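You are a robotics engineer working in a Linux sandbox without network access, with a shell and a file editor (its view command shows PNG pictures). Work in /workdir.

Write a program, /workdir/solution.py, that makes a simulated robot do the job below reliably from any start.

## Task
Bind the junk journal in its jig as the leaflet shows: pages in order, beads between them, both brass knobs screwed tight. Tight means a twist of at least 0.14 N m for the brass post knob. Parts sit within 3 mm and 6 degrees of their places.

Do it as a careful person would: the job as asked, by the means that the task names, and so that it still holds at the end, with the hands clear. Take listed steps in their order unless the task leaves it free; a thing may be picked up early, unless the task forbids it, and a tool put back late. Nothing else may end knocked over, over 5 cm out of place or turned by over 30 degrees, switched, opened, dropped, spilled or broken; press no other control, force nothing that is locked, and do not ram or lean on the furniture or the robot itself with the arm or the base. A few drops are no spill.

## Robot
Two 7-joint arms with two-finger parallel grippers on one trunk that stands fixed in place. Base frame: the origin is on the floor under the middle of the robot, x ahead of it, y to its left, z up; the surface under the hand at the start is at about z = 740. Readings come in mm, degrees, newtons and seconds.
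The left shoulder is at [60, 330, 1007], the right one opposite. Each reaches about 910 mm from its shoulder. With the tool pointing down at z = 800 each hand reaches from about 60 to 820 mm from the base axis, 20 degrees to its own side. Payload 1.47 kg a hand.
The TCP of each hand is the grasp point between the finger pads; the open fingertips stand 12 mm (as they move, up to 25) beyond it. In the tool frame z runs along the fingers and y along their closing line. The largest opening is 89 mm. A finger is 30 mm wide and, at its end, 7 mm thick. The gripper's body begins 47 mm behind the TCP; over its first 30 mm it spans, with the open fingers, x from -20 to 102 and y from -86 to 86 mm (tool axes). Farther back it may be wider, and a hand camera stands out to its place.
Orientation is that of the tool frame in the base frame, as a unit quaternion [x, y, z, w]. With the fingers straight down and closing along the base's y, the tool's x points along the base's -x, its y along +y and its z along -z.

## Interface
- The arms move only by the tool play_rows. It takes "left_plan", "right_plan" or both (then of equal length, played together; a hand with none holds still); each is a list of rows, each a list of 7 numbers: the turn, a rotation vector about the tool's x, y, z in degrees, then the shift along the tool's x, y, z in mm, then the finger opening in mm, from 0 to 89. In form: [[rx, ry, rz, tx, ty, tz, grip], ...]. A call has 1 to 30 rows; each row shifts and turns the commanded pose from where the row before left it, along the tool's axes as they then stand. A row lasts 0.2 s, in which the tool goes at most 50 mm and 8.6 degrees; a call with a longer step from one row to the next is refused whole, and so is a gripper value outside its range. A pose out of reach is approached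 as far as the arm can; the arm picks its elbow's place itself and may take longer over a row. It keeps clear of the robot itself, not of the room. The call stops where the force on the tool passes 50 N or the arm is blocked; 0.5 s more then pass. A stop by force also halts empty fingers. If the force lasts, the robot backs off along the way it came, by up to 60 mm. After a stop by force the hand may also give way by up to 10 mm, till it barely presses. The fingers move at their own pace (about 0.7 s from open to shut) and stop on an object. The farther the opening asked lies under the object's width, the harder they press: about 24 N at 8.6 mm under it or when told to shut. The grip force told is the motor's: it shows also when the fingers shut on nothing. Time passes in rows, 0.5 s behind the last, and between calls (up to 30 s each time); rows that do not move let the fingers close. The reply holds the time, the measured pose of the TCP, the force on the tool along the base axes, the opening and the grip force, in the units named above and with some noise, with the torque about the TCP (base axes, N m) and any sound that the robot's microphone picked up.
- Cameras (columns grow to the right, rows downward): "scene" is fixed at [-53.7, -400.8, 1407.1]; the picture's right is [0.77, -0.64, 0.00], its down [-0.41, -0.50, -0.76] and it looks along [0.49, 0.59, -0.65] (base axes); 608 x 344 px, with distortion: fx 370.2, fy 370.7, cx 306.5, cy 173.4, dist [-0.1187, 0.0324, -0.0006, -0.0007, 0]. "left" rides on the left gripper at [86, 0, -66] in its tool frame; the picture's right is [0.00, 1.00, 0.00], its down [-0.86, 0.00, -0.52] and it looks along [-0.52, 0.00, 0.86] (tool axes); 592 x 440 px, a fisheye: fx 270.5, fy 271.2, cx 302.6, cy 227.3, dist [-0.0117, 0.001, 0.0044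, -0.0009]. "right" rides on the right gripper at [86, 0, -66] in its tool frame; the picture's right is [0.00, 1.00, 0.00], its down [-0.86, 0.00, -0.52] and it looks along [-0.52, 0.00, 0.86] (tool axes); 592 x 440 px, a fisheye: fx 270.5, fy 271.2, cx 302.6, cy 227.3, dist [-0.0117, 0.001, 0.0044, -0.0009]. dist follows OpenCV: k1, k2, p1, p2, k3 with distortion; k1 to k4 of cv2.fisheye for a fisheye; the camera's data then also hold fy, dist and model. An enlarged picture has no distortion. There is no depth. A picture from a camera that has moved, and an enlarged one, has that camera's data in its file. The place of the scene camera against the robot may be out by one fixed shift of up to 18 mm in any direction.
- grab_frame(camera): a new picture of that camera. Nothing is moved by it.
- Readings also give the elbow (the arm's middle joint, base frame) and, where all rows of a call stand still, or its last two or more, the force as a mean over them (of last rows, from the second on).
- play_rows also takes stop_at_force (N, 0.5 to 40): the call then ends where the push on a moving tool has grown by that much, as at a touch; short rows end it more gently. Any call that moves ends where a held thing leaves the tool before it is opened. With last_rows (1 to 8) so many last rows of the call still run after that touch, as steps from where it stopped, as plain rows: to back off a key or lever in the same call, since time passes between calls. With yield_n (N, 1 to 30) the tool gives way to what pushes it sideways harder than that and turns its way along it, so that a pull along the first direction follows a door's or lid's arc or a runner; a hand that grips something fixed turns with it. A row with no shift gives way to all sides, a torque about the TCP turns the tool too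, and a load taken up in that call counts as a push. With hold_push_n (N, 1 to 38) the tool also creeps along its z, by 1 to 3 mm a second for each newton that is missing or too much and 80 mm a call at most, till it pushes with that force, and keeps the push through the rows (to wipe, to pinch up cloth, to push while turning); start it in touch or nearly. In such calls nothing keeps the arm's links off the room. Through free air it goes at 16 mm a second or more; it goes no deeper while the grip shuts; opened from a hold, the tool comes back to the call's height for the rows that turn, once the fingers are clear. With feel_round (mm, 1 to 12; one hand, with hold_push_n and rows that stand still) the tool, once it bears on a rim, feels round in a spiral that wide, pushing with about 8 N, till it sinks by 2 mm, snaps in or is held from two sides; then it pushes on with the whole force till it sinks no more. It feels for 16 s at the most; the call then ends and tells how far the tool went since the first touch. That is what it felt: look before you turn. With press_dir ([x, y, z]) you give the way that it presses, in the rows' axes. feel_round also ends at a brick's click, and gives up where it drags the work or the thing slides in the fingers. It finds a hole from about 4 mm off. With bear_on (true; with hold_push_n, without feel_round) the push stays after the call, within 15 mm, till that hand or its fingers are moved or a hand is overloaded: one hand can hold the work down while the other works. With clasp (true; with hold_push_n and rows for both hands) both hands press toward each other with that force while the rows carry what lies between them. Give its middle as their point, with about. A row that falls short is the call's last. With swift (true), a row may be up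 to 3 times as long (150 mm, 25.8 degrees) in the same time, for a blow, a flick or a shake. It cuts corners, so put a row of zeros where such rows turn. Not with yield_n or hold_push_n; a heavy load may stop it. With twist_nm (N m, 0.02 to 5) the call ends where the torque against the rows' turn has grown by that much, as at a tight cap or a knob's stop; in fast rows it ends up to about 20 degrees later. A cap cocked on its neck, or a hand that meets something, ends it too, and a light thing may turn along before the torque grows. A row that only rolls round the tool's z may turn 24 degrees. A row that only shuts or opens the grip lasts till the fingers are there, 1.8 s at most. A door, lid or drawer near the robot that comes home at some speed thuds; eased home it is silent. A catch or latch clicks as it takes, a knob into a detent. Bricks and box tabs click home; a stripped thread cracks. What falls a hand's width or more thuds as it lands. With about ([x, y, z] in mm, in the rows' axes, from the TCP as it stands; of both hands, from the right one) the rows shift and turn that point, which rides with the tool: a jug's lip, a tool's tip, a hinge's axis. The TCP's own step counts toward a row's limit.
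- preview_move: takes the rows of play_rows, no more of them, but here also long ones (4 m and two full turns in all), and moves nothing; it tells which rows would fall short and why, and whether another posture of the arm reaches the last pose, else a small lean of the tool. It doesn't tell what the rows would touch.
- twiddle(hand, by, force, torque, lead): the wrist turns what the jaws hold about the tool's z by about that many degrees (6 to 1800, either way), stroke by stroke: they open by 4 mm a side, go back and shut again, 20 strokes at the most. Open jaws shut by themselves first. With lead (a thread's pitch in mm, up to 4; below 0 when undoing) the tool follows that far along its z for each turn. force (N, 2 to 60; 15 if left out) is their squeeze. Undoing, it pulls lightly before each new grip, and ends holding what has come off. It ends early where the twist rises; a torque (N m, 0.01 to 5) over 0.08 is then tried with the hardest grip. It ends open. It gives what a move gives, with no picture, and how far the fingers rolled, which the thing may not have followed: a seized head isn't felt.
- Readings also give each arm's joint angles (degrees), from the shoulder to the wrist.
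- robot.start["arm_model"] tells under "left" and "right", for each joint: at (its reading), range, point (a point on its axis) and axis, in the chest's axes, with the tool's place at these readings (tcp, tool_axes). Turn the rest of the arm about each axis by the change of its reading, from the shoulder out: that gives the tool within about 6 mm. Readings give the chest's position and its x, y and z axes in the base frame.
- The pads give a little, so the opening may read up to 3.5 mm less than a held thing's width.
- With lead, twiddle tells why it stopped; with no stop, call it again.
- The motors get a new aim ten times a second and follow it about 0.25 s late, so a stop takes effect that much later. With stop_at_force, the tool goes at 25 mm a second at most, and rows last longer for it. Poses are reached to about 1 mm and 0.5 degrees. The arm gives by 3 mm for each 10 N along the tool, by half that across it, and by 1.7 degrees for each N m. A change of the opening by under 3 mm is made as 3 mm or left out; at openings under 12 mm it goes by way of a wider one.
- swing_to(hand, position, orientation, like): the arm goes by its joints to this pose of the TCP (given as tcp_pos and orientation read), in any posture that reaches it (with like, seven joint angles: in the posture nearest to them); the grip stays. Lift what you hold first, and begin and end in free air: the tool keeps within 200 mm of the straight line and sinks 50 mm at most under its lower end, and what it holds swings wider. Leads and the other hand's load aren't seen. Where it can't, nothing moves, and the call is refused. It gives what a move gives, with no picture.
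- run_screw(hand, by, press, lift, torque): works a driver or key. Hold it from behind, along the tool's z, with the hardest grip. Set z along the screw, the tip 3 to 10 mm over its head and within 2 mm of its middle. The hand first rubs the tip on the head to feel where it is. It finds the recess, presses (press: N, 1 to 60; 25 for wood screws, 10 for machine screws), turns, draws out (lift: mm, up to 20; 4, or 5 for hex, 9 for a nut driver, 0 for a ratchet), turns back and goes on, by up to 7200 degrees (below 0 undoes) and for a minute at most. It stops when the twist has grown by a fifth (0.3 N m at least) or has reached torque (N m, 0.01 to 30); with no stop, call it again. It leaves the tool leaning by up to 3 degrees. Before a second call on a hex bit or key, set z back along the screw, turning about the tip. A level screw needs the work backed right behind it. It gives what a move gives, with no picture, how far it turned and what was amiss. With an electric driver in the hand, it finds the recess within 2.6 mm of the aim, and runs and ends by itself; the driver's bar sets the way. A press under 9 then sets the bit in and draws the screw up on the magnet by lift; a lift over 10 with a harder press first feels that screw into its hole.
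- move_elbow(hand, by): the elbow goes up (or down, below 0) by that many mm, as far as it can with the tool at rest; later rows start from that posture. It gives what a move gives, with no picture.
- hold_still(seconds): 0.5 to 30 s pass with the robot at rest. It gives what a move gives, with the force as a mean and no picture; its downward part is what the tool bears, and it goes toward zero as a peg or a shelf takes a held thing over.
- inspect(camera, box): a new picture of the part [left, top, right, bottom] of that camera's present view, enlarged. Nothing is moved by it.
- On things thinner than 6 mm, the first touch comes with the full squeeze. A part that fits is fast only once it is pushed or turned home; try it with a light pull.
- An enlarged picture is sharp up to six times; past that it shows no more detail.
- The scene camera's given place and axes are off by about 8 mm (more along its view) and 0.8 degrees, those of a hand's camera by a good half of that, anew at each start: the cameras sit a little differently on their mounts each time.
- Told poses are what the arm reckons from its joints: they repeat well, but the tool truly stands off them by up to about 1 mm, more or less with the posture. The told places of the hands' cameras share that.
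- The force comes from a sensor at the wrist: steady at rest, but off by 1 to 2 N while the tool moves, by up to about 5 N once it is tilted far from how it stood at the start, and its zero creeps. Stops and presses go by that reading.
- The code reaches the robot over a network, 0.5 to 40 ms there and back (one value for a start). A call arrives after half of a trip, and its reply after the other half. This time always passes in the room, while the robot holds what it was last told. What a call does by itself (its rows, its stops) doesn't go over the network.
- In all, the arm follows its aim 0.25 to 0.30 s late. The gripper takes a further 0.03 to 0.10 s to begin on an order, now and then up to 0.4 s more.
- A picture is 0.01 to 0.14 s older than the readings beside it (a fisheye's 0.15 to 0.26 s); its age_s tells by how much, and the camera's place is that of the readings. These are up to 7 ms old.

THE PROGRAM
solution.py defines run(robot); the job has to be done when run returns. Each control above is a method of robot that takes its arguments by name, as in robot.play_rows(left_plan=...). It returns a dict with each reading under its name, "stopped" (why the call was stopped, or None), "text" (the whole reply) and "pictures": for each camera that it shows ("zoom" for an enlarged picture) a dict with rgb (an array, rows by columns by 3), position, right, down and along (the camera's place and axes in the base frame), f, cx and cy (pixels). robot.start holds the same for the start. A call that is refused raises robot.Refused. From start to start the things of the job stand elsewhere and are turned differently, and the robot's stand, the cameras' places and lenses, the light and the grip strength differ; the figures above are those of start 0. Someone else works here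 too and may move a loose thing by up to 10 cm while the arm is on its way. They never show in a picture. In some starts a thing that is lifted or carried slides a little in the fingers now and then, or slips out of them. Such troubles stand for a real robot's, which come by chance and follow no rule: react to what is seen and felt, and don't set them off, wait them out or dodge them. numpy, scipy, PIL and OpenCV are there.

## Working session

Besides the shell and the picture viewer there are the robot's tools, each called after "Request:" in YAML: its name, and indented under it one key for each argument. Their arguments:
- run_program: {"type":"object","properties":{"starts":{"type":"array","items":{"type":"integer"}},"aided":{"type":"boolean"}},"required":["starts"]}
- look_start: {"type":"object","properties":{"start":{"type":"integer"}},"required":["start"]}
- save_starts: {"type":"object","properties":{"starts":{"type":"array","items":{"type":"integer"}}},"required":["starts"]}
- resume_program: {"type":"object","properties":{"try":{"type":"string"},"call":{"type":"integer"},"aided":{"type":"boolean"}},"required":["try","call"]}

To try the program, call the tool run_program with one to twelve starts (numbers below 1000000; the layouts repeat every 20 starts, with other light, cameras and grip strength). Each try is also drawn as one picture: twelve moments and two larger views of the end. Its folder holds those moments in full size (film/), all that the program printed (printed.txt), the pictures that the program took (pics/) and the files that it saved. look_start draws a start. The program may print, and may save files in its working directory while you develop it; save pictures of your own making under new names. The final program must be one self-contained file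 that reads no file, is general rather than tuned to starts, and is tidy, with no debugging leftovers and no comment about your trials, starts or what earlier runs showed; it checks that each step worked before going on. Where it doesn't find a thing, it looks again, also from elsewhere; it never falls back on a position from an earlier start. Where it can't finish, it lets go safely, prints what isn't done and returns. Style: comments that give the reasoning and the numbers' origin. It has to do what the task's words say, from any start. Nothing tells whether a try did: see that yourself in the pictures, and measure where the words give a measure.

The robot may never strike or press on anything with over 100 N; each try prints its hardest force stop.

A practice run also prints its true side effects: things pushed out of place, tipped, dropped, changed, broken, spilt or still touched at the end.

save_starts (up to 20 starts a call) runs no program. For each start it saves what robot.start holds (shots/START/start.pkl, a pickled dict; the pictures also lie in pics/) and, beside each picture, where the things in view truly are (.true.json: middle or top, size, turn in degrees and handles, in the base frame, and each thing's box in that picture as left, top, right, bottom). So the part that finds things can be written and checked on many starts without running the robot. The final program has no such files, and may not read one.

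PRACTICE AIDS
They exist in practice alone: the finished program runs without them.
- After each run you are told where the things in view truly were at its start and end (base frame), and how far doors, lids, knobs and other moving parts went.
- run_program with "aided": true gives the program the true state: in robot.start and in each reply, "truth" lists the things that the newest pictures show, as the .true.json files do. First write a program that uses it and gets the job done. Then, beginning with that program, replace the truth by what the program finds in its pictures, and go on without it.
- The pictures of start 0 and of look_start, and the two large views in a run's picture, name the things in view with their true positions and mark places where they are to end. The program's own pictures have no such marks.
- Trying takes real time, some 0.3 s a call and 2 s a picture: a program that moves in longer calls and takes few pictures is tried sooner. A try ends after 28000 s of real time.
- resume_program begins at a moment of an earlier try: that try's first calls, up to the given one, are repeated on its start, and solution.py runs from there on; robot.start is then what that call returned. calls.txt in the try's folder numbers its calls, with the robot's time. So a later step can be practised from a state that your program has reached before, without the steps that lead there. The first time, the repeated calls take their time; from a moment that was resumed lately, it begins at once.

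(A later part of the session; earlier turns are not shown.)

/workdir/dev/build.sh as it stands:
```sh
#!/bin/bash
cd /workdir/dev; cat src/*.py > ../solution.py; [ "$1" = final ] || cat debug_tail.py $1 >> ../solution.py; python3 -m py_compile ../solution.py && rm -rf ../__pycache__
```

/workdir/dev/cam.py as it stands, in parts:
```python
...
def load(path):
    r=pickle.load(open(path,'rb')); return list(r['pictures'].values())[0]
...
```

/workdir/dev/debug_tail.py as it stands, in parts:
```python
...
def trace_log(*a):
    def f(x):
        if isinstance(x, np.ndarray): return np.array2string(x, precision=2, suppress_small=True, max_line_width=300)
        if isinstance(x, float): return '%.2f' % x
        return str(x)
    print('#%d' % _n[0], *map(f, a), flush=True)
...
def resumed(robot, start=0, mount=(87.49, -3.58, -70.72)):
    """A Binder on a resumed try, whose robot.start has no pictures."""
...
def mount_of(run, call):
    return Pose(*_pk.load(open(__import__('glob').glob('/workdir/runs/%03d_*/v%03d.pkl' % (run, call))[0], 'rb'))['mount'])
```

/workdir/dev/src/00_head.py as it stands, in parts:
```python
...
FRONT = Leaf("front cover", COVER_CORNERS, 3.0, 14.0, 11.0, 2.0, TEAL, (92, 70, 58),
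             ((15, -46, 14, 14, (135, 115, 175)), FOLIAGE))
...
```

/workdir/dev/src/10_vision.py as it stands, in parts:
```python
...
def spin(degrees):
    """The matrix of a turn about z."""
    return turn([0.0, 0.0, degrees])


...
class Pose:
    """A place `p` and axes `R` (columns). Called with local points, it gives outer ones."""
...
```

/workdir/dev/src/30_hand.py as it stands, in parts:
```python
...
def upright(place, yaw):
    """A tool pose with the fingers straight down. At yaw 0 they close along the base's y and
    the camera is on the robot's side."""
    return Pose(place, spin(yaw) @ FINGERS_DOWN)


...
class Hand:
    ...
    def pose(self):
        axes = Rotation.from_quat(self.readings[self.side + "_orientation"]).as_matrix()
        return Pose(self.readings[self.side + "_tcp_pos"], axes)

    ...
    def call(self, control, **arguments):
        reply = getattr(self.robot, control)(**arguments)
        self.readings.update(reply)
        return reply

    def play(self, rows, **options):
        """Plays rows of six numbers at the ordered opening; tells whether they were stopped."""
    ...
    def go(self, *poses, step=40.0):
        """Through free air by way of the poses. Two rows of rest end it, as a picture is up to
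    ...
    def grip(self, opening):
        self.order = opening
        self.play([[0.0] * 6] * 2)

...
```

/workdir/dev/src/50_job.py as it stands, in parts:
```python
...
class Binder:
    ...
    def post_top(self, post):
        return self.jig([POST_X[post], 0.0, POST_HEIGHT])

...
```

```bash
cd /workdir/dev; cat > x_a.py <<'E'

def run(robot):
    b = resumed(robot); h = b.left; h.mount = mount_of(27, 396)
    b.jig = Pose([425.6, 272.12, 758], spin(-0.21)); b.level = 56.0; b.top_leaf = FRONT
    def state(tag):
        trace_log(tag, h.pose.p - b.post_top(0), h.pose.yaw % 360 - 200, h.readings['left_force'], h.readings['left_wrist_torque'], h.opening)
    def truth():
        r = robot.grab_frame(camera='scene')
        T = r['truth']
        T = T if isinstance(T, list) else T.get('things', T)
        print('   ', [(t['name'][-5:], t['centre'], t['yaw']) for t in T if any(w in str(t) for w in ('knob', 'jig', 'front'))])
    h.order = 30.0; h.grip(30.0)
    low = upright(b.post_top(0) + [0.3, 0.3, 20.0], 200)
    def probe(T):
        h.go(low); h.grip(0.0)
        s = h.play([[0, 0, 3.0, 0, 0, 0]] * 30, twist_nm=T); state('%.2f %s' % (T, s))
        h.grip(30.0); truth()
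    truth()
    probe(0.2); probe(0.2)
    h.call('hold_still', seconds=30); h.call('hold_still', seconds=30)
    probe(0.14); probe(0.2)
    for F in (2.0, 5.0, 10.0, 20.0):
        h.go(low)
        h.play([[0.0] * 6] * 20, hold_push_n=F); state('pressed')
        h.aim = h.pose
        probe(0.14); probe(0.2)
E
./build.sh x_a.py
```

```text
(no output)
```

Request:
resume_program:
  try: "031_start0"
  call: 455
  aided: true

```text
start 0: the program crashed; ended at 975 s after 66 calls; force stops 0; side effects: jj front is still touched; picture: runs/038_start0/film.png
truly, at the start (base frame, mm): spacer bead middle [272.0, 62.0, 750.0], turned -90.0 degrees; spacer bead middle [275.0, 23.0, 750.0], turned 11.0 degrees; cream journal page middle [428.0, 418.0, 751.0], turned -90.0 degrees; spacer bead middle [271.0, -42.0, 750.0], turned -90.0 degrees; spacer bead middle [271.0, -94.0, 750.0], turned -90.0 degrees; pink journal page middle [301.0, 568.0, 751.0], turned -90.0 degrees; spacer bead middle [284.0, -161.0, 750.0], turned 76.0 degrees; spacer bead middle [324.0, 61.0, 750.0], turned -90.0 degrees; blue journal page middle [429.0, 568.0, 751.0], turned -90.0 degrees; spacer bead middle [340.0, 3.0, 750.0], turned 151.0 degrees; spacer bead middle [323.0, -43.0, 750.0], turned -90.0 degrees; brown journal page middle [300.0, 418.0, 751.0], turned -90.0 degrees; spacer bead middle [323.0, -95.0, 750.0], turned -90.0 degrees; spacer bead middle [322.0, -147.0, 750.0], turned -90.0 degrees; front cover middle [436.0, 6.0, 753.0], turned -90.0 degrees; brass post knob middle [406.0, -119.0, 752.0], turned 90.0 degrees
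truly, at the end (base frame, mm): cream journal page middle [425.0, 221.0, 772.0], turned -91.0 degrees; pink journal page middle [425.0, 221.0, 783.0], turned -91.0 degrees; blue journal page middle [425.0, 221.0, 794.0], turned -91.0 degrees; brown journal page middle [425.0, 221.0, 806.0], turned -92.0 degrees; front cover middle [424.0, 220.0, 818.0], turned -92.0 degrees; brass post knob middle [396.0, 273.0, 821.0], turned 70.0 degrees; brass post knob middle [466.0, -120.0, 752.0], turned 90.0 degrees; back cover middle [425.0, 220.0, 788.0], turned -91.0 degrees; binding jig middle [425.0, 221.0, 749.0], turned -91.0 degrees; journal page board middle [368.0, 493.0, 744.0], turned -90.0 degrees; journal leaflet middle [680.0, 176.0, 873.0], turned -78.0 degrees; journal bead board middle [376.0, -54.0, 744.0], turned -90.0 degrees; green t-shirt middle [576.0, -362.0, 772.0], its own corners (two of the hem, then the upper outer ends) [[581.0, -441.0, 741.0], [572.0, -369.0, 741.0], [674.0, -312.0, 741.0], [499.0, -417.0, 741.0]], the middle of its top edge [598.0, -278.0, 745.0], 20% lying open
21.60
    [('cover', [424.0, 220.0, 818.0], -93.0), (' knob', [397.0, 273.0, 821.0], 70.0), (' knob', [466.0, -120.0, 752.0], 90.0), ('g jig', [425.0, 220.0, 749.0], -91.0)]
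#31 pressed [ 0.5   0.17 16.7 ] 0.17 [-0.1, -0.5, 4.6] [0.05, 0.05, -0.01] 30.40
#34 STOP stopped in row 6 (left hand): the torque grew by the amount asked; the commanded pose is now the measured one
#34 0.14 True [-0.2   0.87 18.7 ] -15.07 [0.0, -0.9, 1.1] [0.06, 0.02, -0.13] 21.60
    [('cover', [424.0, 221.0, 818.0], -92.0), (' knob', [396.0, 273.0, 821.0], 70.0), (' knob', [466.0, -120.0, 752.0], 90.0), ('g jig', [425.0, 220.0, 749.0], -91.0)]
#38 STOP stopped in row 7 (left hand): the torque grew by the amount asked; the commanded pose is now the measured one
#38 0.20 True [ 0.3   0.17 19.8 ] -16.91 [-0.2, -0.5, 1.2] [0.05, 0.0, -0.12] 21.60
    [('cover', [424.0, 220.0, 818.0], -93.0), (' knob', [397.0, 273.0, 821.0], 69.0), (' knob', [466.0, -120.0, 752.0], 90.0), ('g jig', [425.0, 220.0, 749.0], -91.0)]
#41 pressed [ 1.8   0.37 16.1 ] 0.62 [-1.8, -0.7, 9.9] [0.07, 0.15, -0.01] 30.00
#45 STOP stopped in row 3 (left hand): the torque grew by the amount asked; the commanded pose is now the measured one
#45 0.14 True [-1.1   0.57 18.6 ] -2.28 [0.1, -0.9, 1.0] [0.03, 0.07, -0.19] 21.60
    [('cover', [424.0, 221.0, 818.0], -92.0), (' knob', [396.0, 273.0, 821.0], 70.0), (' knob', [466.0, -120.0, 752.0], 90.0), ('g jig', [425.0, 221.0, 749.0], -91.0)]
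#49 STOP stopped in row 7 (left hand): the torque grew by the amount asked; the commanded pose is now the measured one
#49 0.20 True [ 0.6   0.37 20.3 ] -17.02 [0.3, -0.8, 0.7] [0.08, 0.07, -0.12] 21.60
    [('cover', [424.0, 221.0, 818.0], -92.0), (' knob', [397.0, 273.0, 821.0], 69.0), (' knob', [466.0, -120.0, 752.0], 90.0), ('g jig', [425.0, 221.0, 749.0], -91.0)]
#52 pressed [ 2.6   0.27 16.  ] 0.39 [-5.7, -0.2, 22.1] [0.19, 0.28, -0.01] 26.80
Traceback (most recent call last):
  File "solution.py", line 1133, in run
    probe(0.14); probe(0.2)
    ~~~~~^^^^^^
  File "solution.py", line 1122, in probe
    h.go(low); h.grip(0.0)
    ~~~~^^^^^
  File "solution.py", line 701, in go
    raise Miss(f"the {self.side} hand did not get to {np.round(poses[-1].p)}")
<run_path>.Miss: the left hand did not get to [396. 273. 842.]
```

```bash
cd /workdir; cat runs/038_start0/printed.txt | grep -v STOP | cut -c1-300
```

```text
    [('cover', [424.0, 221.0, 818.0], -91.0), (' knob', [396.0, 273.0, 821.0], 92.0), (' knob', [466.0, -120.0, 752.0], 90.0), ('g jig', [426.0, 220.0, 749.0], -90.0)]
#4 0.20 True [ 0.5   0.07 20.1 ] -17.59 [0.1, -0.9, 1.2] [0.08, 0.05, 0.0] 21.60
    [('cover', [424.0, 221.0, 818.0], -92.0), (' knob', [396.0, 273.0, 821.0], 74.0), (' knob', [466.0, -120.0, 752.0], 90.0), ('g jig', [426.0, 220.0, 749.0], -90.0)]
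#8 0.20 True [ 0.4   0.17 20.  ] -13.23 [-0.1, -0.8, 0.9] [0.09, 0.02, -0.08] 21.60
    [('cover', [424.0, 221.0, 818.0], -92.0), (' knob', [396.0, 273.0, 821.0], 73.0), (' knob', [466.0, -120.0, 752.0], 90.0), ('g jig', [426.0, 220.0, 749.0], -90.0)]
#14 0.14 True [ 0.3   0.17 19.8 ] -12.20 [-0.4, -0.9, 1.3] [0.05, 0.08, -0.15] 21.60
    [('cover', [424.0, 220.0, 818.0], -92.0), (' knob', [396.0, 273.0, 821.0], 72.0), (' knob', [466.0, -120.0, 752.0], 90.0), ('g jig', [426.0, 220.0, 749.0], -91.0)]
#18 0.20 True [ 0.4   0.27 19.7 ] -14.73 [0.4, -0.4, 1.2] [0.04, 0.08, -0.1] 21.60
    [('cover', [423.0, 220.0, 818.0], -93.0), (' knob', [397.0, 273.0, 821.0], 71.0), (' knob', [466.0, -120.0, 752.0], 90.0), ('g jig', [425.0, 220.0, 749.0], -91.0)]
#21 pressed [ 0.3   0.17 16.6 ] 0.15 [0.2, -0.2, 1.2] [0.03, 0.02, 0.0] 30.40
#24 0.14 True [ 0.3   0.17 20.  ] -13.81 [0.4, -0.6, 1.0] [0.05, 0.07, -0.1] 21.60
    [('cover', [424.0, 220.0, 818.0], -93.0), (' knob', [397.0, 273.0, 821.0], 71.0), (' knob', [466.0, -120.0, 752.0], 90.0), ('g jig', [425.0, 220.0, 749.0], -91.0)]
#28 0.20 True [ 0.3   0.27 19.9 ] -15.64 [0.2, -0.5, 0.9] [-0.01, 0.07, -0.11] 21.60
    [('cover', [424.0, 220.0, 818.0], -93.0), (' knob', [397.0, 273.0, 821.0], 70.0), (' knob', [466.0, -120.0, 752.0], 90.0), ('g jig', [425.0, 220.0, 749.0], -91.0)]
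#31 pressed [ 0.5   0.17 16.7 ] 0.17 [-0.1, -0.5, 4.6] [0.05, 0.05, -0.01] 30.40
#34 0.14 True [-0.2   0.87 18.7 ] -15.07 [0.0, -0.9, 1.1] [0.06, 0.02, -0.13] 21.60
    [('cover', [424.0, 221.0, 818.0], -92.0), (' knob', [396.0, 273.0, 821.0], 70.0), (' knob', [466.0, -120.0, 752.0], 90.0), ('g jig', [425.0, 220.0, 749.0], -91.0)]
#38 0.20 True [ 0.3   0.17 19.8 ] -16.91 [-0.2, -0.5, 1.2] [0.05, 0.0, -0.12] 21.60
    [('cover', [424.0, 220.0, 818.0], -93.0), (' knob', [397.0, 273.0, 821.0], 69.0), (' knob', [466.0, -120.0, 752.0], 90.0), ('g jig', [425.0, 220.0, 749.0], -91.0)]
#41 pressed [ 1.8   0.37 16.1 ] 0.62 [-1.8, -0.7, 9.9] [0.07, 0.15, -0.01] 30.00
#45 0.14 True [-1.1   0.57 18.6 ] -2.28 [0.1, -0.9, 1.0] [0.03, 0.07, -0.19] 21.60
    [('cover', [424.0, 221.0, 818.0], -92.0), (' knob', [396.0, 273.0, 821.0], 70.0), (' knob', [466.0, -120.0, 752.0], 90.0), ('g jig', [425.0, 221.0, 749.0], -91.0)]
#49 0.20 True [ 0.6   0.37 20.3 ] -17.02 [0.3, -0.8, 0.7] [0.08, 0.07, -0.12] 21.60
    [('cover', [424.0, 221.0, 818.0], -92.0), (' knob', [397.0, 273.0, 821.0], 69.0), (' knob', [466.0, -120.0, 752.0], 90.0), ('g jig', [425.0, 221.0, 749.0], -91.0)]
#52 pressed [ 2.6   0.27 16.  ] 0.39 [-5.7, -0.2, 22.1] [0.19, 0.28, -0.01] 26.80
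Traceback (most recent call last):
  File "solution.py", line 1133, in run
    probe(0.14); probe(0.2)
    ~~~~~^^^^^^
  File "solution.py", line 1122, in probe
    h.go(low); h.grip(0.0)
    ~~~~^^^^^
  File "solution.py", line 701, in go
    raise Miss(f"the {self.side} hand did not get to {np.round(poses[-1].p)}")
<run_path>.Miss: the left hand did not get to [396. 273. 842.]
```

```bash
cd /workdir/dev; cat > ../solution.py <<'E'
def run(robot):
    r = robot.play_rows(left_plan=[[0, 0, 0, 0, 0, 0, 0]] * 8, right_plan=[[0, 0, 0, 0, 0, 0, 0]] * 8)
    r = robot.hold_still(seconds=1.0)
    print('GRIP', r['left_grasp_force'], r['right_grasp_force'], r['left_grip_width'], r['chest position'])
E
```

```text
(no output)
```

Request:
run_program:
  starts: [1,2,3,4,5,6,7,8]
  aided: true

```text
start 1: the program ran to its end; ended at 4 s after 2 calls; force stops 0; side effects: none; picture: runs/039_start1/film.png
truly, at the start (base frame, mm): spacer bead middle [370.0, 60.0, 750.0], turned -90.0 degrees; spacer bead middle [370.0, 8.0, 750.0], turned -90.0 degrees; cream journal page middle [547.0, 449.0, 751.0], turned -85.0 degrees; spacer bead middle [370.0, -44.0, 750.0], turned -90.0 degrees; spacer bead middle [370.0, -96.0, 750.0], turned -90.0 degrees; pink journal page middle [406.0, 586.0, 751.0], turned -85.0 degrees; spacer bead middle [370.0, -148.0, 750.0], turned -90.0 degrees; spacer bead middle [422.0, 60.0, 750.0], turned -90.0 degrees; blue journal page middle [533.0, 598.0, 751.0], turned -85.0 degrees; spacer bead middle [422.0, 8.0, 750.0], turned -90.0 degrees; spacer bead middle [417.0, -27.0, 750.0], turned -54.0 degrees; brown journal page middle [420.0, 437.0, 751.0], turned -85.0 degrees; spacer bead middle [422.0, -96.0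, 750.0], turned -90.0 degrees; spacer bead middle [422.0, -148.0, 750.0], turned -90.0 degrees; front cover middle [535.0, 5.0, 753.0], turned -90.0 degrees; brass post knob middle [505.0, -120.0, 752.0], turned 90.0 degrees
truly, at the end (base frame, mm): spacer bead middle [370.0, 60.0, 750.0], turned -90.0 degrees; spacer bead middle [370.0, 8.0, 750.0], turned -90.0 degrees; cream journal page middle [547.0, 449.0, 751.0], turned -85.0 degrees; spacer bead middle [370.0, -44.0, 750.0], turned -90.0 degrees; spacer bead middle [370.0, -96.0, 750.0], turned -90.0 degrees; pink journal page middle [406.0, 586.0, 751.0], turned -85.0 degrees; spacer bead middle [370.0, -148.0, 750.0], turned -90.0 degrees; spacer bead middle [422.0, 60.0, 750.0], turned -90.0 degrees; blue journal page middle [533.0, 598.0, 751.0], turned -85.0 degrees; spacer bead middle [422.0, 8.0, 750.0], turned -90.0 degrees; spacer bead middle [417.0, -27.0, 750.0], turned -54.0 degrees; brown journal page middle [420.0, 437.0, 751.0], turned -85.0 degrees; spacer bead middle [422.0, -96.0, 750.0], turned -90.0 degrees; spacer bead middle [422.0, -148.0, 750.0], turned -90.0 degrees; front cover middle [535.0, 5.0, 753.0], turned -90.0 degrees; brass post knob middle [505.0, -120.0, 752.0], turned 90.0 degrees
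GRIP 22.9 19.3 0.0 [-0.0, 0.1, 1006.9]

start 2: the program ran to its end; ended at 4 s after 2 calls; force stops 0; side effects: none; picture: runs/039_start2/film.png
truly, at the start (base frame, mm): spacer bead middle [270.0, 60.0, 750.0], turned -90.0 degrees; spacer bead middle [270.0, 8.0, 750.0], turned -90.0 degrees; cream journal page middle [418.0, 418.0, 751.0], turned -100.0 degrees; spacer bead middle [270.0, -44.0, 750.0], turned -90.0 degrees; spacer bead middle [253.0, -94.0, 750.0], turned 123.0 degrees; pink journal page middle [317.0, 587.0, 751.0], turned -100.0 degrees; spacer bead middle [270.0, -148.0, 750.0], turned -90.0 degrees; spacer bead middle [322.0, 60.0, 750.0], turned -90.0 degrees; blue journal page middle [443.0, 566.0, 751.0], turned -100.0 degrees; spacer bead middle [322.0, 8.0, 750.0], turned -90.0 degrees; spacer bead middle [322.0, -44.0, 750.0], turned -90.0 degrees; brown journal page middle [292.0, 439.0, 751.0], turned -100.0 degrees; spacer bead middle [322.0, -96.0, 750.0], turned -90.0 degrees; spacer bead middle [322.0, -148.0, 750.0], turned -90.0 degrees; front cover middle [435.0, 5.0, 753.0], turned -90.0 degrees; brass post knob middle [405.0, -120.0, 752.0], turned 90.0 degrees
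truly, at the end (base frame, mm): spacer bead middle [270.0, 60.0, 750.0], turned -90.0 degrees; spacer bead middle [270.0, 8.0, 750.0], turned -90.0 degrees; cream journal page middle [418.0, 418.0, 751.0], turned -100.0 degrees; spacer bead middle [270.0, -44.0, 750.0], turned -90.0 degrees; spacer bead middle [253.0, -94.0, 750.0], turned 123.0 degrees; pink journal page middle [317.0, 587.0, 751.0], turned -100.0 degrees; spacer bead middle [270.0, -148.0, 750.0], turned -90.0 degrees; spacer bead middle [322.0, 60.0, 750.0], turned -90.0 degrees; blue journal page middle [443.0, 566.0, 751.0], turned -100.0 degrees; spacer bead middle [322.0, 8.0, 750.0], turned -90.0 degrees; spacer bead middle [322.0, -44.0, 750.0], turned -90.0 degrees; brown journal page middle [292.0, 439.0, 751.0], turned -100.0 degrees; spacer bead middle [322.0, -96.0, 750.0], turned -90.0 degrees; spacer bead middle [322.0, -148.0, 750.0], turned -90.0 degrees; front cover middle [435.0, 5.0, 753.0], turned -90.0 degrees; brass post knob middle [405.0, -120.0, 752.0], turned 90.0 degrees
GRIP 19.1 21.1 0.0 [0.1, -0.1, 1006.9]

start 3: the program ran to its end; ended at 4 s after 2 calls; force stops 0; side effects: none; picture: runs/039_start3/film.png
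truly, at the start (base frame, mm): spacer bead middle [320.0, 10.0, 750.0], turned -90.0 degrees; spacer bead middle [310.0, -33.0, 750.0], turned -95.0 degrees; cream journal page middle [486.0, 402.0, 751.0], turned -85.0 degrees; spacer bead middle [320.0, -94.0, 750.0], turned -90.0 degrees; spacer bead middle [320.0, -146.0, 750.0], turned -90.0 degrees; pink journal page middle [346.0, 541.0, 751.0], turned -85.0 degrees; spacer bead middle [320.0, -198.0, 750.0], turned -90.0 degrees; spacer bead middle [361.0, 23.0, 750.0], turned 136.0 degrees; blue journal page middle [474.0, 552.0, 751.0], turned -85.0 degrees; spacer bead middle [372.0, -42.0, 750.0], turned -90.0 degrees; spacer bead middle [372.0, -94.0, 750.0], turned -90.0 degrees; brown journal page middle [359.0, 392.0, 751.0], turned -85.0 degrees; spacer bead middle [372.0, -146.0, 750.0], turned -90.0 degrees; spacer bead middle [372.0, -198.0, 750.0], turned -90.0 degrees; front cover middle [485.0, -45.0, 753.0], turned -90.0 degrees; brass post knob middle [455.0, -170.0, 752.0], turned 90.0 degrees
truly, at the end (base frame, mm): spacer bead middle [320.0, 10.0, 750.0], turned -90.0 degrees; spacer bead middle [310.0, -33.0, 750.0], turned -95.0 degrees; cream journal page middle [486.0, 402.0, 751.0], turned -85.0 degrees; spacer bead middle [320.0, -94.0, 750.0], turned -90.0 degrees; spacer bead middle [320.0, -146.0, 750.0], turned -90.0 degrees; pink journal page middle [346.0, 541.0, 751.0], turned -85.0 degrees; spacer bead middle [320.0, -198.0, 750.0], turned -90.0 degrees; spacer bead middle [361.0, 23.0, 750.0], turned 136.0 degrees; blue journal page middle [474.0, 552.0, 751.0], turned -85.0 degrees; spacer bead middle [372.0, -42.0, 750.0], turned -90.0 degrees; spacer bead middle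 [372.0, -94.0, 750.0], turned -90.0 degrees; brown journal page middle [359.0, 392.0, 751.0], turned -85.0 degrees; spacer bead middle [372.0, -146.0, 750.0], turned -90.0 degrees; spacer bead middle [372.0, -198.0, 750.0], turned -90.0 degrees; front cover middle [485.0, -45.0, 753.0], turned -90.0 degrees; brass post knob middle [455.0, -170.0, 752.0], turned 90.0 degrees
GRIP 17.3 16.7 0.0 [-0.0, -0.1, 1007.2]

start 4: the program ran to its end; ended at 5 s after 2 calls; force stops 0; side effects: none; picture: runs/039_start4/film.png
truly, at the start (base frame, mm): spacer bead middle [370.0, -90.0, 750.0], turned -90.0 degrees; spacer bead middle [370.0, -142.0, 750.0], turned -90.0 degrees; cream journal page middle [532.0, 304.0, 751.0], turned -88.0 degrees; spacer bead middle [370.0, -194.0, 750.0], turned -90.0 degrees; spacer bead middle [388.0, -238.0, 750.0], turned -65.0 degrees; pink journal page middle [400.0, 450.0, 751.0], turned -88.0 degrees; spacer bead middle [370.0, -298.0, 750.0], turned -90.0 degrees; spacer bead middle [422.0, -90.0, 750.0], turned -90.0 degrees; blue journal page middle [528.0, 454.0, 751.0], turned -88.0 degrees; spacer bead middle [422.0, -142.0, 750.0], turned -90.0 degrees; spacer bead middle [422.0, -194.0, 750.0], turned -90.0 degrees; brown journal page middle [404.0, 300.0, 751.0], turned -88.0 degrees; spacer bead middle [422.0, -246.0, 750.0], turned -90.0 degrees; spacer bead middle [422.0, -298.0, 750.0], turned -90.0 degrees; front cover middle [535.0, -145.0, 753.0], turned -90.0 degrees; brass post knob middle [505.0, -270.0, 752.0], turned 90.0 degrees
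truly, at the end (base frame, mm): spacer bead middle [370.0, -90.0, 750.0], turned -90.0 degrees; spacer bead middle [370.0, -142.0, 750.0], turned -90.0 degrees; cream journal page middle [532.0, 304.0, 751.0], turned -88.0 degrees; spacer bead middle [370.0, -194.0, 750.0], turned -90.0 degrees; spacer bead middle [388.0, -238.0, 750.0], turned -65.0 degrees; pink journal page middle [400.0, 450.0, 751.0], turned -88.0 degrees; spacer bead middle [370.0, -298.0, 750.0], turned -90.0 degrees; spacer bead middle [422.0, -90.0, 750.0], turned -90.0 degrees; blue journal page middle [528.0, 454.0, 751.0], turned -88.0 degrees; spacer bead middle [422.0, -142.0, 750.0], turned -90.0 degrees; spacer bead middle [422.0, -194.0, 750.0], turned -90.0 degrees; brown journal page middle [404.0, 300.0, 751.0], turned -88.0 degrees; spacer bead middle [422.0, -246.0, 750.0], turned -90.0 degrees; spacer bead middle [422.0, -298.0, 750.0], turned -90.0 degrees; front cover middle [535.0, -145.0, 753.0], turned -90.0 degrees; brass post knob middle [505.0, -270.0, 752.0], turned 90.0 degrees
GRIP 22.8 22.7 0.0 [0.1, -0.0, 1006.9]

start 5: the program ran to its end; ended at 4 s after 2 calls; force stops 0; side effects: none; picture: runs/039_start5/film.png
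truly, at the start (base frame, mm): spacer bead middle [320.0, -90.0, 750.0], turned -90.0 degrees; spacer bead middle [336.0, -157.0, 750.0], turned -122.0 degrees; cream journal page middle [463.0, 281.0, 751.0], turned -88.0 degrees; spacer bead middle [320.0, -194.0, 750.0], turned -90.0 degrees; spacer bead middle [320.0, -246.0, 750.0], turned -90.0 degrees; pink journal page middle [331.0, 427.0, 751.0], turned -88.0 degrees; spacer bead middle [320.0, -298.0, 750.0], turned -90.0 degrees; spacer bead middle [385.0, -94.0, 750.0], turned -74.0 degrees; blue journal page middle [459.0, 431.0, 751.0], turned -88.0 degrees; spacer bead middle [372.0, -142.0, 750.0], turned -90.0 degrees; spacer bead middle [372.0, -194.0, 750.0], turned -90.0 degrees; brown journal page middle [336.0, 277.0, 751.0], turned -88.0 degrees; spacer bead middle [372.0, -246.0, 750.0], turned -90.0 degrees; spacer bead middle [368.0, -279.0, 750.0], turned -177.0 degrees; front cover middle [484.0, -179.0, 753.0], turned -179.0 degrees; brass post knob middle [474.0, -268.0, 752.0], turned -152.0 degrees
truly, at the end (base frame, mm): spacer bead middle [320.0, -90.0, 750.0], turned -90.0 degrees; spacer bead middle [336.0, -157.0, 750.0], turned -122.0 degrees; cream journal page middle [463.0, 281.0, 751.0], turned -88.0 degrees; spacer bead middle [320.0, -194.0, 750.0], turned -90.0 degrees; spacer bead middle [320.0, -246.0, 750.0], turned -90.0 degrees; pink journal page middle [331.0, 427.0, 751.0], turned -88.0 degrees; spacer bead middle [320.0, -298.0, 750.0], turned -90.0 degrees; spacer bead middle [385.0, -94.0, 750.0], turned -74.0 degrees; blue journal page middle [459.0, 431.0, 751.0], turned -88.0 degrees; spacer bead middle [372.0, -142.0, 750.0], turned -90.0 degrees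; spacer bead middle [372.0, -194.0, 750.0], turned -90.0 degrees; brown journal page middle [336.0, 277.0, 751.0], turned -88.0 degrees; spacer bead middle [372.0, -246.0, 750.0], turned -90.0 degrees; spacer bead middle [368.0, -279.0, 750.0], turned -177.0 degrees; front cover middle [484.0, -179.0, 753.0], turned -179.0 degrees; brass post knob middle [474.0, -268.0, 752.0], turned -152.0 degrees
GRIP 22.8 22.8 0.0 [0.0, 0.1, 1007.0]

start 6: the program ran to its end; ended at 4 s after 2 calls; force stops 0; side effects: none; picture: runs/039_start6/film.png
truly, at the start (base frame, mm): spacer bead middle [322.0, -38.0, 750.0], turned -90.0 degrees; spacer bead middle [322.0, -90.0, 750.0], turned -90.0 degrees; cream journal page middle [494.0, 368.0, 751.0], turned -80.0 degrees; spacer bead middle [321.0, -142.0, 750.0], turned -90.0 degrees; spacer bead middle [321.0, -194.0, 750.0], turned -90.0 degrees; pink journal page middle [342.0, 495.0, 751.0], turned -80.0 degrees; spacer bead middle [321.0, -246.0, 750.0], turned -90.0 degrees; spacer bead middle [362.0, -22.0, 750.0], turned -6.0 degrees; blue journal page middle [468.0, 516.0, 751.0], turned -80.0 degrees; spacer bead middle [362.0, -102.0, 750.0], turned 167.0 degrees; spacer bead middle [373.0, -142.0, 750.0], turned -90.0 degrees; brown journal page middle [367.0, 347.0, 751.0], turned -80.0 degrees; spacer bead middle [373.0, -194.0, 750.0], turned -90.0 degrees; spacer bead middle [373.0, -246.0, 750.0], turned -90.0 degrees; front cover middle [487.0, -94.0, 753.0], turned -90.0 degrees; brass post knob middle [456.0, -218.0, 752.0], turned 90.0 degrees
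truly, at the end (base frame, mm): spacer bead middle [322.0, -38.0, 750.0], turned -90.0 degrees; spacer bead middle [322.0, -90.0, 750.0], turned -90.0 degrees; cream journal page middle [494.0, 368.0, 751.0], turned -80.0 degrees; spacer bead middle [321.0, -142.0, 750.0], turned -90.0 degrees; spacer bead middle [321.0, -194.0, 750.0], turned -90.0 degrees; pink journal page middle [342.0, 495.0, 751.0], turned -80.0 degrees; spacer bead middle [321.0, -246.0, 750.0], turned -90.0 degrees; spacer bead middle [362.0, -22.0, 750.0], turned -6.0 degrees; blue journal page middle [468.0, 516.0, 751.0], turned -80.0 degrees; spacer bead middle [362.0, -102.0, 750.0], turned 167.0 degrees; spacer bead middle [373.0, -142.0, 750.0], turned -90.0 degrees; brown journal page middle [367.0, 347.0, 751.0], turned -80.0 degrees; spacer bead middle [373.0, -194.0, 750.0], turned -90.0 degrees; spacer bead middle [373.0, -246.0, 750.0], turned -90.0 degrees; front cover middle [487.0, -94.0, 753.0], turned -90.0 degrees; brass post knob middle [456.0, -218.0, 752.0], turned 90.0 degrees
GRIP 19.2 22.4 0.0 [0.1, 0.2, 1007.0]

start 7: the program ran to its end; ended at 4 s after 2 calls; force stops 0; side effects: none; picture: runs/039_start7/film.png
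truly, at the start (base frame, mm): spacer bead middle [414.0, 47.0, 750.0], turned 43.0 degrees; spacer bead middle [420.0, 8.0, 750.0], turned -90.0 degrees; cream journal page middle [574.0, 435.0, 751.0], turned -90.0 degrees; spacer bead middle [420.0, -44.0, 750.0], turned -90.0 degrees; spacer bead middle [420.0, -96.0, 750.0], turned -90.0 degrees; pink journal page middle [445.0, 584.0, 751.0], turned -90.0 degrees; spacer bead middle [420.0, -148.0, 750.0], turned -90.0 degrees; spacer bead middle [472.0, 60.0, 750.0], turned -90.0 degrees; blue journal page middle [573.0, 585.0, 751.0], turned -90.0 degrees; spacer bead middle [477.0, -3.0, 750.0], turned 119.0 degrees; spacer bead middle [472.0, -44.0, 750.0], turned -90.0 degrees; brown journal page middle [446.0, 434.0, 751.0], turned -90.0 degrees; spacer bead middle [472.0, -96.0, 750.0], turned -90.0 degrees; spacer bead middle [472.0, -148.0, 750.0], turned -90.0 degrees; front cover middle [585.0, 5.0, 753.0], turned -90.0 degrees; brass post knob middle [555.0, -120.0, 752.0], turned 90.0 degrees
truly, at the end (base frame, mm): spacer bead middle [414.0, 47.0, 750.0], turned 43.0 degrees; spacer bead middle [420.0, 8.0, 750.0], turned -90.0 degrees; cream journal page middle [574.0, 435.0, 751.0], turned -90.0 degrees; spacer bead middle [420.0, -44.0, 750.0], turned -90.0 degrees; spacer bead middle [420.0, -96.0, 750.0], turned -90.0 degrees; pink journal page middle [445.0, 584.0, 751.0], turned -90.0 degrees; spacer bead middle [420.0, -148.0, 750.0], turned -90.0 degrees; spacer bead middle [472.0, 60.0, 750.0], turned -90.0 degrees; blue journal page middle [573.0, 585.0, 751.0], turned -90.0 degrees; spacer bead middle [477.0, -3.0, 750.0], turned 119.0 degrees; spacer bead middle [472.0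, -44.0, 750.0], turned -90.0 degrees; brown journal page middle [446.0, 434.0, 751.0], turned -90.0 degrees; spacer bead middle [472.0, -96.0, 750.0], turned -90.0 degrees; spacer bead middle [472.0, -148.0, 750.0], turned -90.0 degrees; front cover middle [585.0, 5.0, 753.0], turned -90.0 degrees; brass post knob middle [555.0, -120.0, 752.0], turned 90.0 degrees
GRIP 23.0 22.8 0.0 [0.1, -0.0, 1007.2]

start 8: the program ran to its end; ended at 4 s after 2 calls; force stops 0; side effects: none; picture: runs/039_start8/film.png
truly, at the start (base frame, mm): spacer bead middle [320.0, -40.0, 750.0], turned -90.0 degrees; spacer bead middle [320.0, -92.0, 750.0], turned -90.0 degrees; cream journal page middle [493.0, 321.0, 751.0], turned -91.0 degrees; spacer bead middle [320.0, -144.0, 750.0], turned -90.0 degrees; spacer bead middle [320.0, -196.0, 750.0], turned -90.0 degrees; pink journal page middle [368.0, 474.0, 751.0], turned -91.0 degrees; spacer bead middle [320.0, -248.0, 750.0], turned -90.0 degrees; spacer bead middle [371.0, -25.0, 750.0], turned -45.0 degrees; blue journal page middle [496.0, 471.0, 751.0], turned -91.0 degrees; spacer bead middle [372.0, -92.0, 750.0], turned -90.0 degrees; spacer bead middle [372.0, -144.0, 750.0], turned -90.0 degrees; brown journal page middle [365.0, 324.0, 751.0], turned -91.0 degrees; spacer bead middle [368.0, -182.0, 750.0], turned -156.0 degrees; spacer bead middle [372.0, -248.0, 750.0], turned -90.0 degrees; front cover middle [485.0, -95.0, 753.0], turned -90.0 degrees; brass post knob middle [455.0, -220.0, 752.0], turned 90.0 degrees
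truly, at the end (base frame, mm): spacer bead middle [320.0, -40.0, 750.0], turned -90.0 degrees; spacer bead middle [320.0, -92.0, 750.0], turned -90.0 degrees; cream journal page middle [493.0, 321.0, 751.0], turned -91.0 degrees; spacer bead middle [320.0, -144.0, 750.0], turned -90.0 degrees; spacer bead middle [320.0, -196.0, 750.0], turned -90.0 degrees; pink journal page middle [368.0, 474.0, 751.0], turned -91.0 degrees; spacer bead middle [320.0, -248.0, 750.0], turned -90.0 degrees; spacer bead middle [371.0, -25.0, 750.0], turned -45.0 degrees; blue journal page middle [496.0, 471.0, 751.0], turned -91.0 degrees; spacer bead middle [372.0, -92.0, 750.0], turned -90.0 degrees; spacer bead middle [372.0, -144.0, 750.0], turned -90.0 degrees; brown journal page middle [365.0, 324.0, 751.0], turned -91.0 degrees; spacer bead middle [368.0, -182.0, 750.0], turned -156.0 degrees; spacer bead middle [372.0, -248.0, 750.0], turned -90.0 degrees; front cover middle [485.0, -95.0, 753.0], turned -90.0 degrees; brass post knob middle [455.0, -220.0, 752.0], turned 90.0 degrees
GRIP 21.7 22.4 0.0 [-0.0, -0.1, 1007.1]
```

```bash
cd /workdir; grep GRIP runs/0[34]*/printed.txt; cd dev; ./build.sh
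```

```text
runs/039_start1/printed.txt:GRIP 22.9 19.3 0.0 [-0.0, 0.1, 1006.9]
runs/039_start2/printed.txt:GRIP 19.1 21.1 0.0 [0.1, -0.1, 1006.9]
runs/039_start3/printed.txt:GRIP 17.3 16.7 0.0 [-0.0, -0.1, 1007.2]
runs/039_start4/printed.txt:GRIP 22.8 22.7 0.0 [0.1, -0.0, 1006.9]
runs/039_start5/printed.txt:GRIP 22.8 22.8 0.0 [0.0, 0.1, 1007.0]
runs/039_start6/printed.txt:GRIP 19.2 22.4 0.0 [0.1, 0.2, 1007.0]
runs/039_start7/printed.txt:GRIP 23.0 22.8 0.0 [0.1, -0.0, 1007.2]
runs/039_start8/printed.txt:GRIP 21.7 22.4 0.0 [-0.0, -0.1, 1007.1]
```

```bash
cd /workdir/dev; cat > x_a.py <<'E'

def run(robot):
    b = resumed(robot); h = b.left; h.mount = mount_of(27, 396)
    b.jig = Pose([425.6, 272.12, 758], spin(-0.21)); b.level = 56.0; b.top_leaf = FRONT
    def state(tag):
        trace_log(tag, h.pose.p - b.post_top(0), h.pose.yaw % 360 - 200, h.readings['left_force'], h.readings['left_wrist_torque'], h.opening, h.readings['left_grasp_force'])
    def truth():
        r = robot.grab_frame(camera='scene')
        T = r['truth']
        T = T if isinstance(T, list) else T.get('things', T)
        print('   ', [(t['name'][-5:], t['centre'], t['yaw']) for t in T if any(w in str(t) for w in ('knob', 'jig', 'front')) and t['centre'][1] > 0])
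    h.order = 30.0; h.grip(30.0)
    low = upright(b.post_top(0) + [0.3, 0.3, 20.0], 200)
    def probe(T, g):
        h.go(low); h.grip(g)
        s = h.play([[0, 0, 3.0, 0, 0, 0]] * 15, twist_nm=T); state('%.2f %s' % (T, s))
        h.grip(30.0); truth()
    truth()
    for T in (0.14, 0.16, 0.18, 0.2, 0.22): probe(T, 15.6)
    h.go(low)
    h.play([[0.0] * 6] * 15, hold_push_n=4.0); state('pressed')
    h.aim = h.pose
    h.grip(15.6); state('gripped')
    h.play([[0, 0, 3.0, 0, 0, 0]] * 5, hold_push_n=4.0); state('turned')
    h.grip(30.0); h.aim = h.pose; truth()
    for T in (0.16, 0.2, 0.24, 0.26): probe(T, 0.0)
E
./build.sh x_a.py
```

```text
(no output)
```

Request:
resume_program:
  try: "031_start0"
  call: 455
  aided: true

```text
start 0: the program ran to its end; ended at 895 s after 53 calls; force stops 0; side effects: none; picture: runs/040_start0/film.png
truly, at the start (base frame, mm): spacer bead middle [272.0, 62.0, 750.0], turned -90.0 degrees; spacer bead middle [275.0, 23.0, 750.0], turned 11.0 degrees; cream journal page middle [428.0, 418.0, 751.0], turned -90.0 degrees; spacer bead middle [271.0, -42.0, 750.0], turned -90.0 degrees; spacer bead middle [271.0, -94.0, 750.0], turned -90.0 degrees; pink journal page middle [301.0, 568.0, 751.0], turned -90.0 degrees; spacer bead middle [284.0, -161.0, 750.0], turned 76.0 degrees; spacer bead middle [324.0, 61.0, 750.0], turned -90.0 degrees; blue journal page middle [429.0, 568.0, 751.0], turned -90.0 degrees; spacer bead middle [340.0, 3.0, 750.0], turned 151.0 degrees; spacer bead middle [323.0, -43.0, 750.0], turned -90.0 degrees; brown journal page middle [300.0, 418.0, 751.0], turned -90.0 degrees; spacer bead middle [323.0, -95.0, 750.0], turned -90.0 degrees; spacer bead middle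 [322.0, -147.0, 750.0], turned -90.0 degrees; front cover middle [436.0, 6.0, 753.0], turned -90.0 degrees; brass post knob middle [406.0, -119.0, 752.0], turned 90.0 degrees
truly, at the end (base frame, mm): cream journal page middle [420.0, 217.0, 772.0], turned -98.0 degrees; pink journal page middle [420.0, 217.0, 784.0], turned -97.0 degrees; blue journal page middle [420.0, 217.0, 795.0], turned -98.0 degrees; brown journal page middle [420.0, 217.0, 806.0], turned -99.0 degrees; front cover middle [418.0, 217.0, 818.0], turned -99.0 degrees; brass post knob middle [398.0, 272.0, 821.0], turned 51.0 degrees; brass post knob middle [466.0, -120.0, 752.0], turned 90.0 degrees; back cover middle [420.0, 217.0, 788.0], turned -98.0 degrees; binding jig middle [420.0, 217.0, 749.0], turned -97.0 degrees; journal page board middle [368.0, 493.0, 744.0], turned -90.0 degrees; journal leaflet middle [680.0, 176.0, 873.0], turned -78.0 degrees; journal bead board middle [376.0, -54.0, 744.0], turned -90.0 degrees; green t-shirt middle [576.0, -362.0, 772.0], its own corners (two of the hem, then the upper outer ends) [[581.0, -441.0, 741.0], [572.0, -369.0, 741.0], [674.0, -312.0, 741.0], [499.0, -417.0, 741.0]], the middle of its top edge [598.0, -278.0, 745.0], 20% lying open
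]
#12 STOP stopped in row 4 (left hand): the torque grew by the amount asked; the commanded pose is now the measured one
#12 0.18 True [ 0.3   0.07 20.1 ] -9.56 [0.0, -0.9, 1.1] [0.1, 0.01, -0.09] 21.60 18.30
    [('cover', [424.0, 220.0, 818.0], -92.0), (' knob', [396.0, 273.0, 821.0], 76.0), ('g jig', [426.0, 220.0, 749.0], -90.0)]
#16 STOP stopped in row 5 (left hand): the torque grew by the amount asked; the commanded pose is now the measured one
#16 0.20 True [ 0.4   0.17 20.  ] -11.40 [0.3, -0.7, 1.2] [0.07, 0.07, -0.09] 21.60 17.90
    [('cover', [424.0, 221.0, 818.0], -92.0), (' knob', [396.0, 273.0, 821.0], 75.0), ('g jig', [426.0, 220.0, 749.0], -90.0)]
#20 0.22 False [ 0.6   0.47 19.9 ] -44.71 [0.4, -0.8, 0.6] [0.11, 0.06, 0.07] 21.60 18.80
    [('cover', [423.0, 220.0, 818.0], -93.0), (' knob', [396.0, 273.0, 821.0], 73.0), ('g jig', [426.0, 220.0, 749.0], -90.0)]
#23 pressed [ 0.6   0.17 16.6 ] 0.04 [-0.4, -0.5, 4.2] [0.1, 0.08, -0.01] 30.00 0.10
#24 gripped [ 0.9   0.27 17.  ] 0.04 [-1.9, -0.3, 6.3] [0.1, 0.06, 0.0] 21.60 18.30
#25 turned [ 0.9   0.27 17.  ] -14.84 [-0.7, -0.1, 3.8] [-0.01, 0.05, 0.03] 21.60 17.80
    [('cover', [424.0, 220.0, 818.0], -92.0), (' knob', [396.0, 273.0, 821.0], 59.0), ('g jig', [426.0, 220.0, 749.0], -90.0)]
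#29 STOP stopped in row 2 (left hand): the torque grew by the amount asked; the commanded pose is now the measured one
#29 0.16 True [-0.9   0.17 19.  ] -1.36 [-0.2, -0.3, 0.8] [0.03, -0.01, -0.01] 22.00 23.60
    [('cover', [424.0, 221.0, 818.0], -92.0), (' knob', [396.0, 273.0, 821.0], 59.0), ('g jig', [426.0, 220.0, 749.0], -91.0)]
#33 STOP stopped in row 11 (left hand): the torque grew by the amount asked; the commanded pose is now the measured one
#33 0.20 True [ 1.    0.27 20.  ] -28.72 [0.1, -0.9, 0.9] [0.1, 0.02, -0.1] 21.60 23.80
    [('cover', [423.0, 220.0, 818.0], -93.0), (' knob', [396.0, 273.0, 821.0], 58.0), ('g jig', [425.0, 220.0, 749.0], -91.0)]
#37 STOP stopped in row 13 (left hand): the torque grew by the amount asked; the commanded pose is now the measured one
#37 0.24 True [ 0.3   0.67 19.6 ] -34.93 [0.4, -0.2, 1.0] [-0.03, 0.09, -0.09] 21.60 24.20
    [('cover', [421.0, 219.0, 818.0], -96.0), (' knob', [397.0, 273.0, 821.0], 55.0), ('g jig', [423.0, 219.0, 749.0], -94.0)]
#41 0.26 False [ 0.5   0.77 19.8 ] -44.49 [0.5, -0.1, 1.1] [0.07, 0.07, 0.16] 21.60 23.80
    [('cover', [418.0, 217.0, 818.0], -99.0), (' knob', [398.0, 272.0, 821.0], 51.0), ('g jig', [420.0, 217.0, 749.0], -97.0)]
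```

```bash
cd /workdir; cat runs/040_start0/printed.txt | grep -v STOP | cut -c1-300
```

```text
    [('cover', [424.0, 221.0, 818.0], -91.0), (' knob', [396.0, 273.0, 821.0], 92.0), ('g jig', [426.0, 220.0, 749.0], -90.0)]
#4 0.14 True [ 0.7  -0.13 20.  ] -8.64 [0.3, -0.5, 0.9] [0.06, 0.07, -0.1] 21.60 19.00
    [('cover', [424.0, 220.0, 818.0], -92.0), (' knob', [396.0, 272.0, 821.0], 83.0), ('g jig', [426.0, 220.0, 749.0], -90.0)]
#8 0.16 True [ 0.3   0.07 20.1 ] -5.99 [0.4, -0.5, 1.2] [0.04, 0.09, -0.09] 21.60 18.80
    [('cover', [424.0, 221.0, 818.0], -92.0), (' knob', [396.0, 273.0, 821.0], 79.0), ('g jig', [426.0, 220.0, 749.0], -90.0)]
#12 0.18 True [ 0.3   0.07 20.1 ] -9.56 [0.0, -0.9, 1.1] [0.1, 0.01, -0.09] 21.60 18.30
    [('cover', [424.0, 220.0, 818.0], -92.0), (' knob', [396.0, 273.0, 821.0], 76.0), ('g jig', [426.0, 220.0, 749.0], -90.0)]
#16 0.20 True [ 0.4   0.17 20.  ] -11.40 [0.3, -0.7, 1.2] [0.07, 0.07, -0.09] 21.60 17.90
    [('cover', [424.0, 221.0, 818.0], -92.0), (' knob', [396.0, 273.0, 821.0], 75.0), ('g jig', [426.0, 220.0, 749.0], -90.0)]
#20 0.22 False [ 0.6   0.47 19.9 ] -44.71 [0.4, -0.8, 0.6] [0.11, 0.06, 0.07] 21.60 18.80
    [('cover', [423.0, 220.0, 818.0], -93.0), (' knob', [396.0, 273.0, 821.0], 73.0), ('g jig', [426.0, 220.0, 749.0], -90.0)]
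#23 pressed [ 0.6   0.17 16.6 ] 0.04 [-0.4, -0.5, 4.2] [0.1, 0.08, -0.01] 30.00 0.10
#24 gripped [ 0.9   0.27 17.  ] 0.04 [-1.9, -0.3, 6.3] [0.1, 0.06, 0.0] 21.60 18.30
#25 turned [ 0.9   0.27 17.  ] -14.84 [-0.7, -0.1, 3.8] [-0.01, 0.05, 0.03] 21.60 17.80
    [('cover', [424.0, 220.0, 818.0], -92.0), (' knob', [396.0, 273.0, 821.0], 59.0), ('g jig', [426.0, 220.0, 749.0], -90.0)]
#29 0.16 True [-0.9   0.17 19.  ] -1.36 [-0.2, -0.3, 0.8] [0.03, -0.01, -0.01] 22.00 23.60
    [('cover', [424.0, 221.0, 818.0], -92.0), (' knob', [396.0, 273.0, 821.0], 59.0), ('g jig', [426.0, 220.0, 749.0], -91.0)]
#33 0.20 True [ 1.    0.27 20.  ] -28.72 [0.1, -0.9, 0.9] [0.1, 0.02, -0.1] 21.60 23.80
    [('cover', [423.0, 220.0, 818.0], -93.0), (' knob', [396.0, 273.0, 821.0], 58.0), ('g jig', [425.0, 220.0, 749.0], -91.0)]
#37 0.24 True [ 0.3   0.67 19.6 ] -34.93 [0.4, -0.2, 1.0] [-0.03, 0.09, -0.09] 21.60 24.20
    [('cover', [421.0, 219.0, 818.0], -96.0), (' knob', [397.0, 273.0, 821.0], 55.0), ('g jig', [423.0, 219.0, 749.0], -94.0)]
#41 0.26 False [ 0.5   0.77 19.8 ] -44.49 [0.5, -0.1, 1.1] [0.07, 0.07, 0.16] 21.60 23.80
    [('cover', [418.0, 217.0, 818.0], -99.0), (' knob', [398.0, 272.0, 821.0], 51.0), ('g jig', [420.0, 217.0, 749.0], -97.0)]
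```

```bash
cd /workdir/dev; grep -E "MISS|STOP|SOUND|lower .* True" ../runs/027_start0/printed.txt | cut -c1-220; python3 - <<'E'
import json,glob,numpy as np
for n in range(20):
    T={}
    for f in glob.glob('/workdir/shots/%d/pics/*.true.json'%n)+glob.glob('/workdir/shots/%d/*.true.json'%n):
        d=json.load(open(f)); d=d if isinstance(d,list) else d.get('things',d)
        for t in d: T[(t['name'],tuple(t['centre']))]=t
    s=''
    for (k,c),t in T.items():
        if k in('binding jig','back cover','front cover','brass post knob','journal leaflet','journal bead board'): s+=' %s%s/%d'%(k.split()[-1][:4],[int(v) for v in c[:2]],t['yaw'])+('' if k!='journal bead board' or n else str(t['size']))
    print(n,s)
E
```

```text
#264 lower -4.00 True [ 0.56 -0.33 -0.53 -0.11 -0.05  0.  ] [0.4, -0.4, 0.7]
#359 lower -14.00 True [ 0.65 -0.61 -9.88 -0.13 -0.   -0.03] [-0.3, -0.8, 1.1]
0  cove[436, 6]/-90 knob[406, -119]/90
1  cove[535, 5]/-90 knob[505, -120]/90
2  cove[435, 5]/-90 knob[405, -120]/90
3  cove[485, -45]/-90 knob[455, -170]/90
4  cove[535, -145]/-90 knob[505, -270]/90
5  cove[484, -179]/-179 knob[474, -268]/-152
6  cove[487, -94]/-90 knob[456, -218]/90
7  cove[585, 5]/-90 knob[555, -120]/90
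8  cove[485, -95]/-90 knob[455, -220]/90
9  cove[535, -145]/-90 knob[505, -270]/90
10  cove[485, -65]/-73 knob[455, -170]/90
11  cove[485, -95]/-90 knob[455, -220]/90
12  cove[421, 9]/-88 knob[396, -117]/92
13  cove[435, -45]/-90 knob[405, -170]/90
14  cove[434, -4]/-89 knob[423, -119]/-52
15  cove[482, 2]/-89 knob[439, -118]/-116
16  cove[573, -45]/-92 knob[540, -169]/88
17  cove[435, 55]/-90 knob[405, -70]/90
18  cove[401, -109]/93 knob[405, -220]/90
19  cove[435, 5]/-90 knob[405, -120]/90
```

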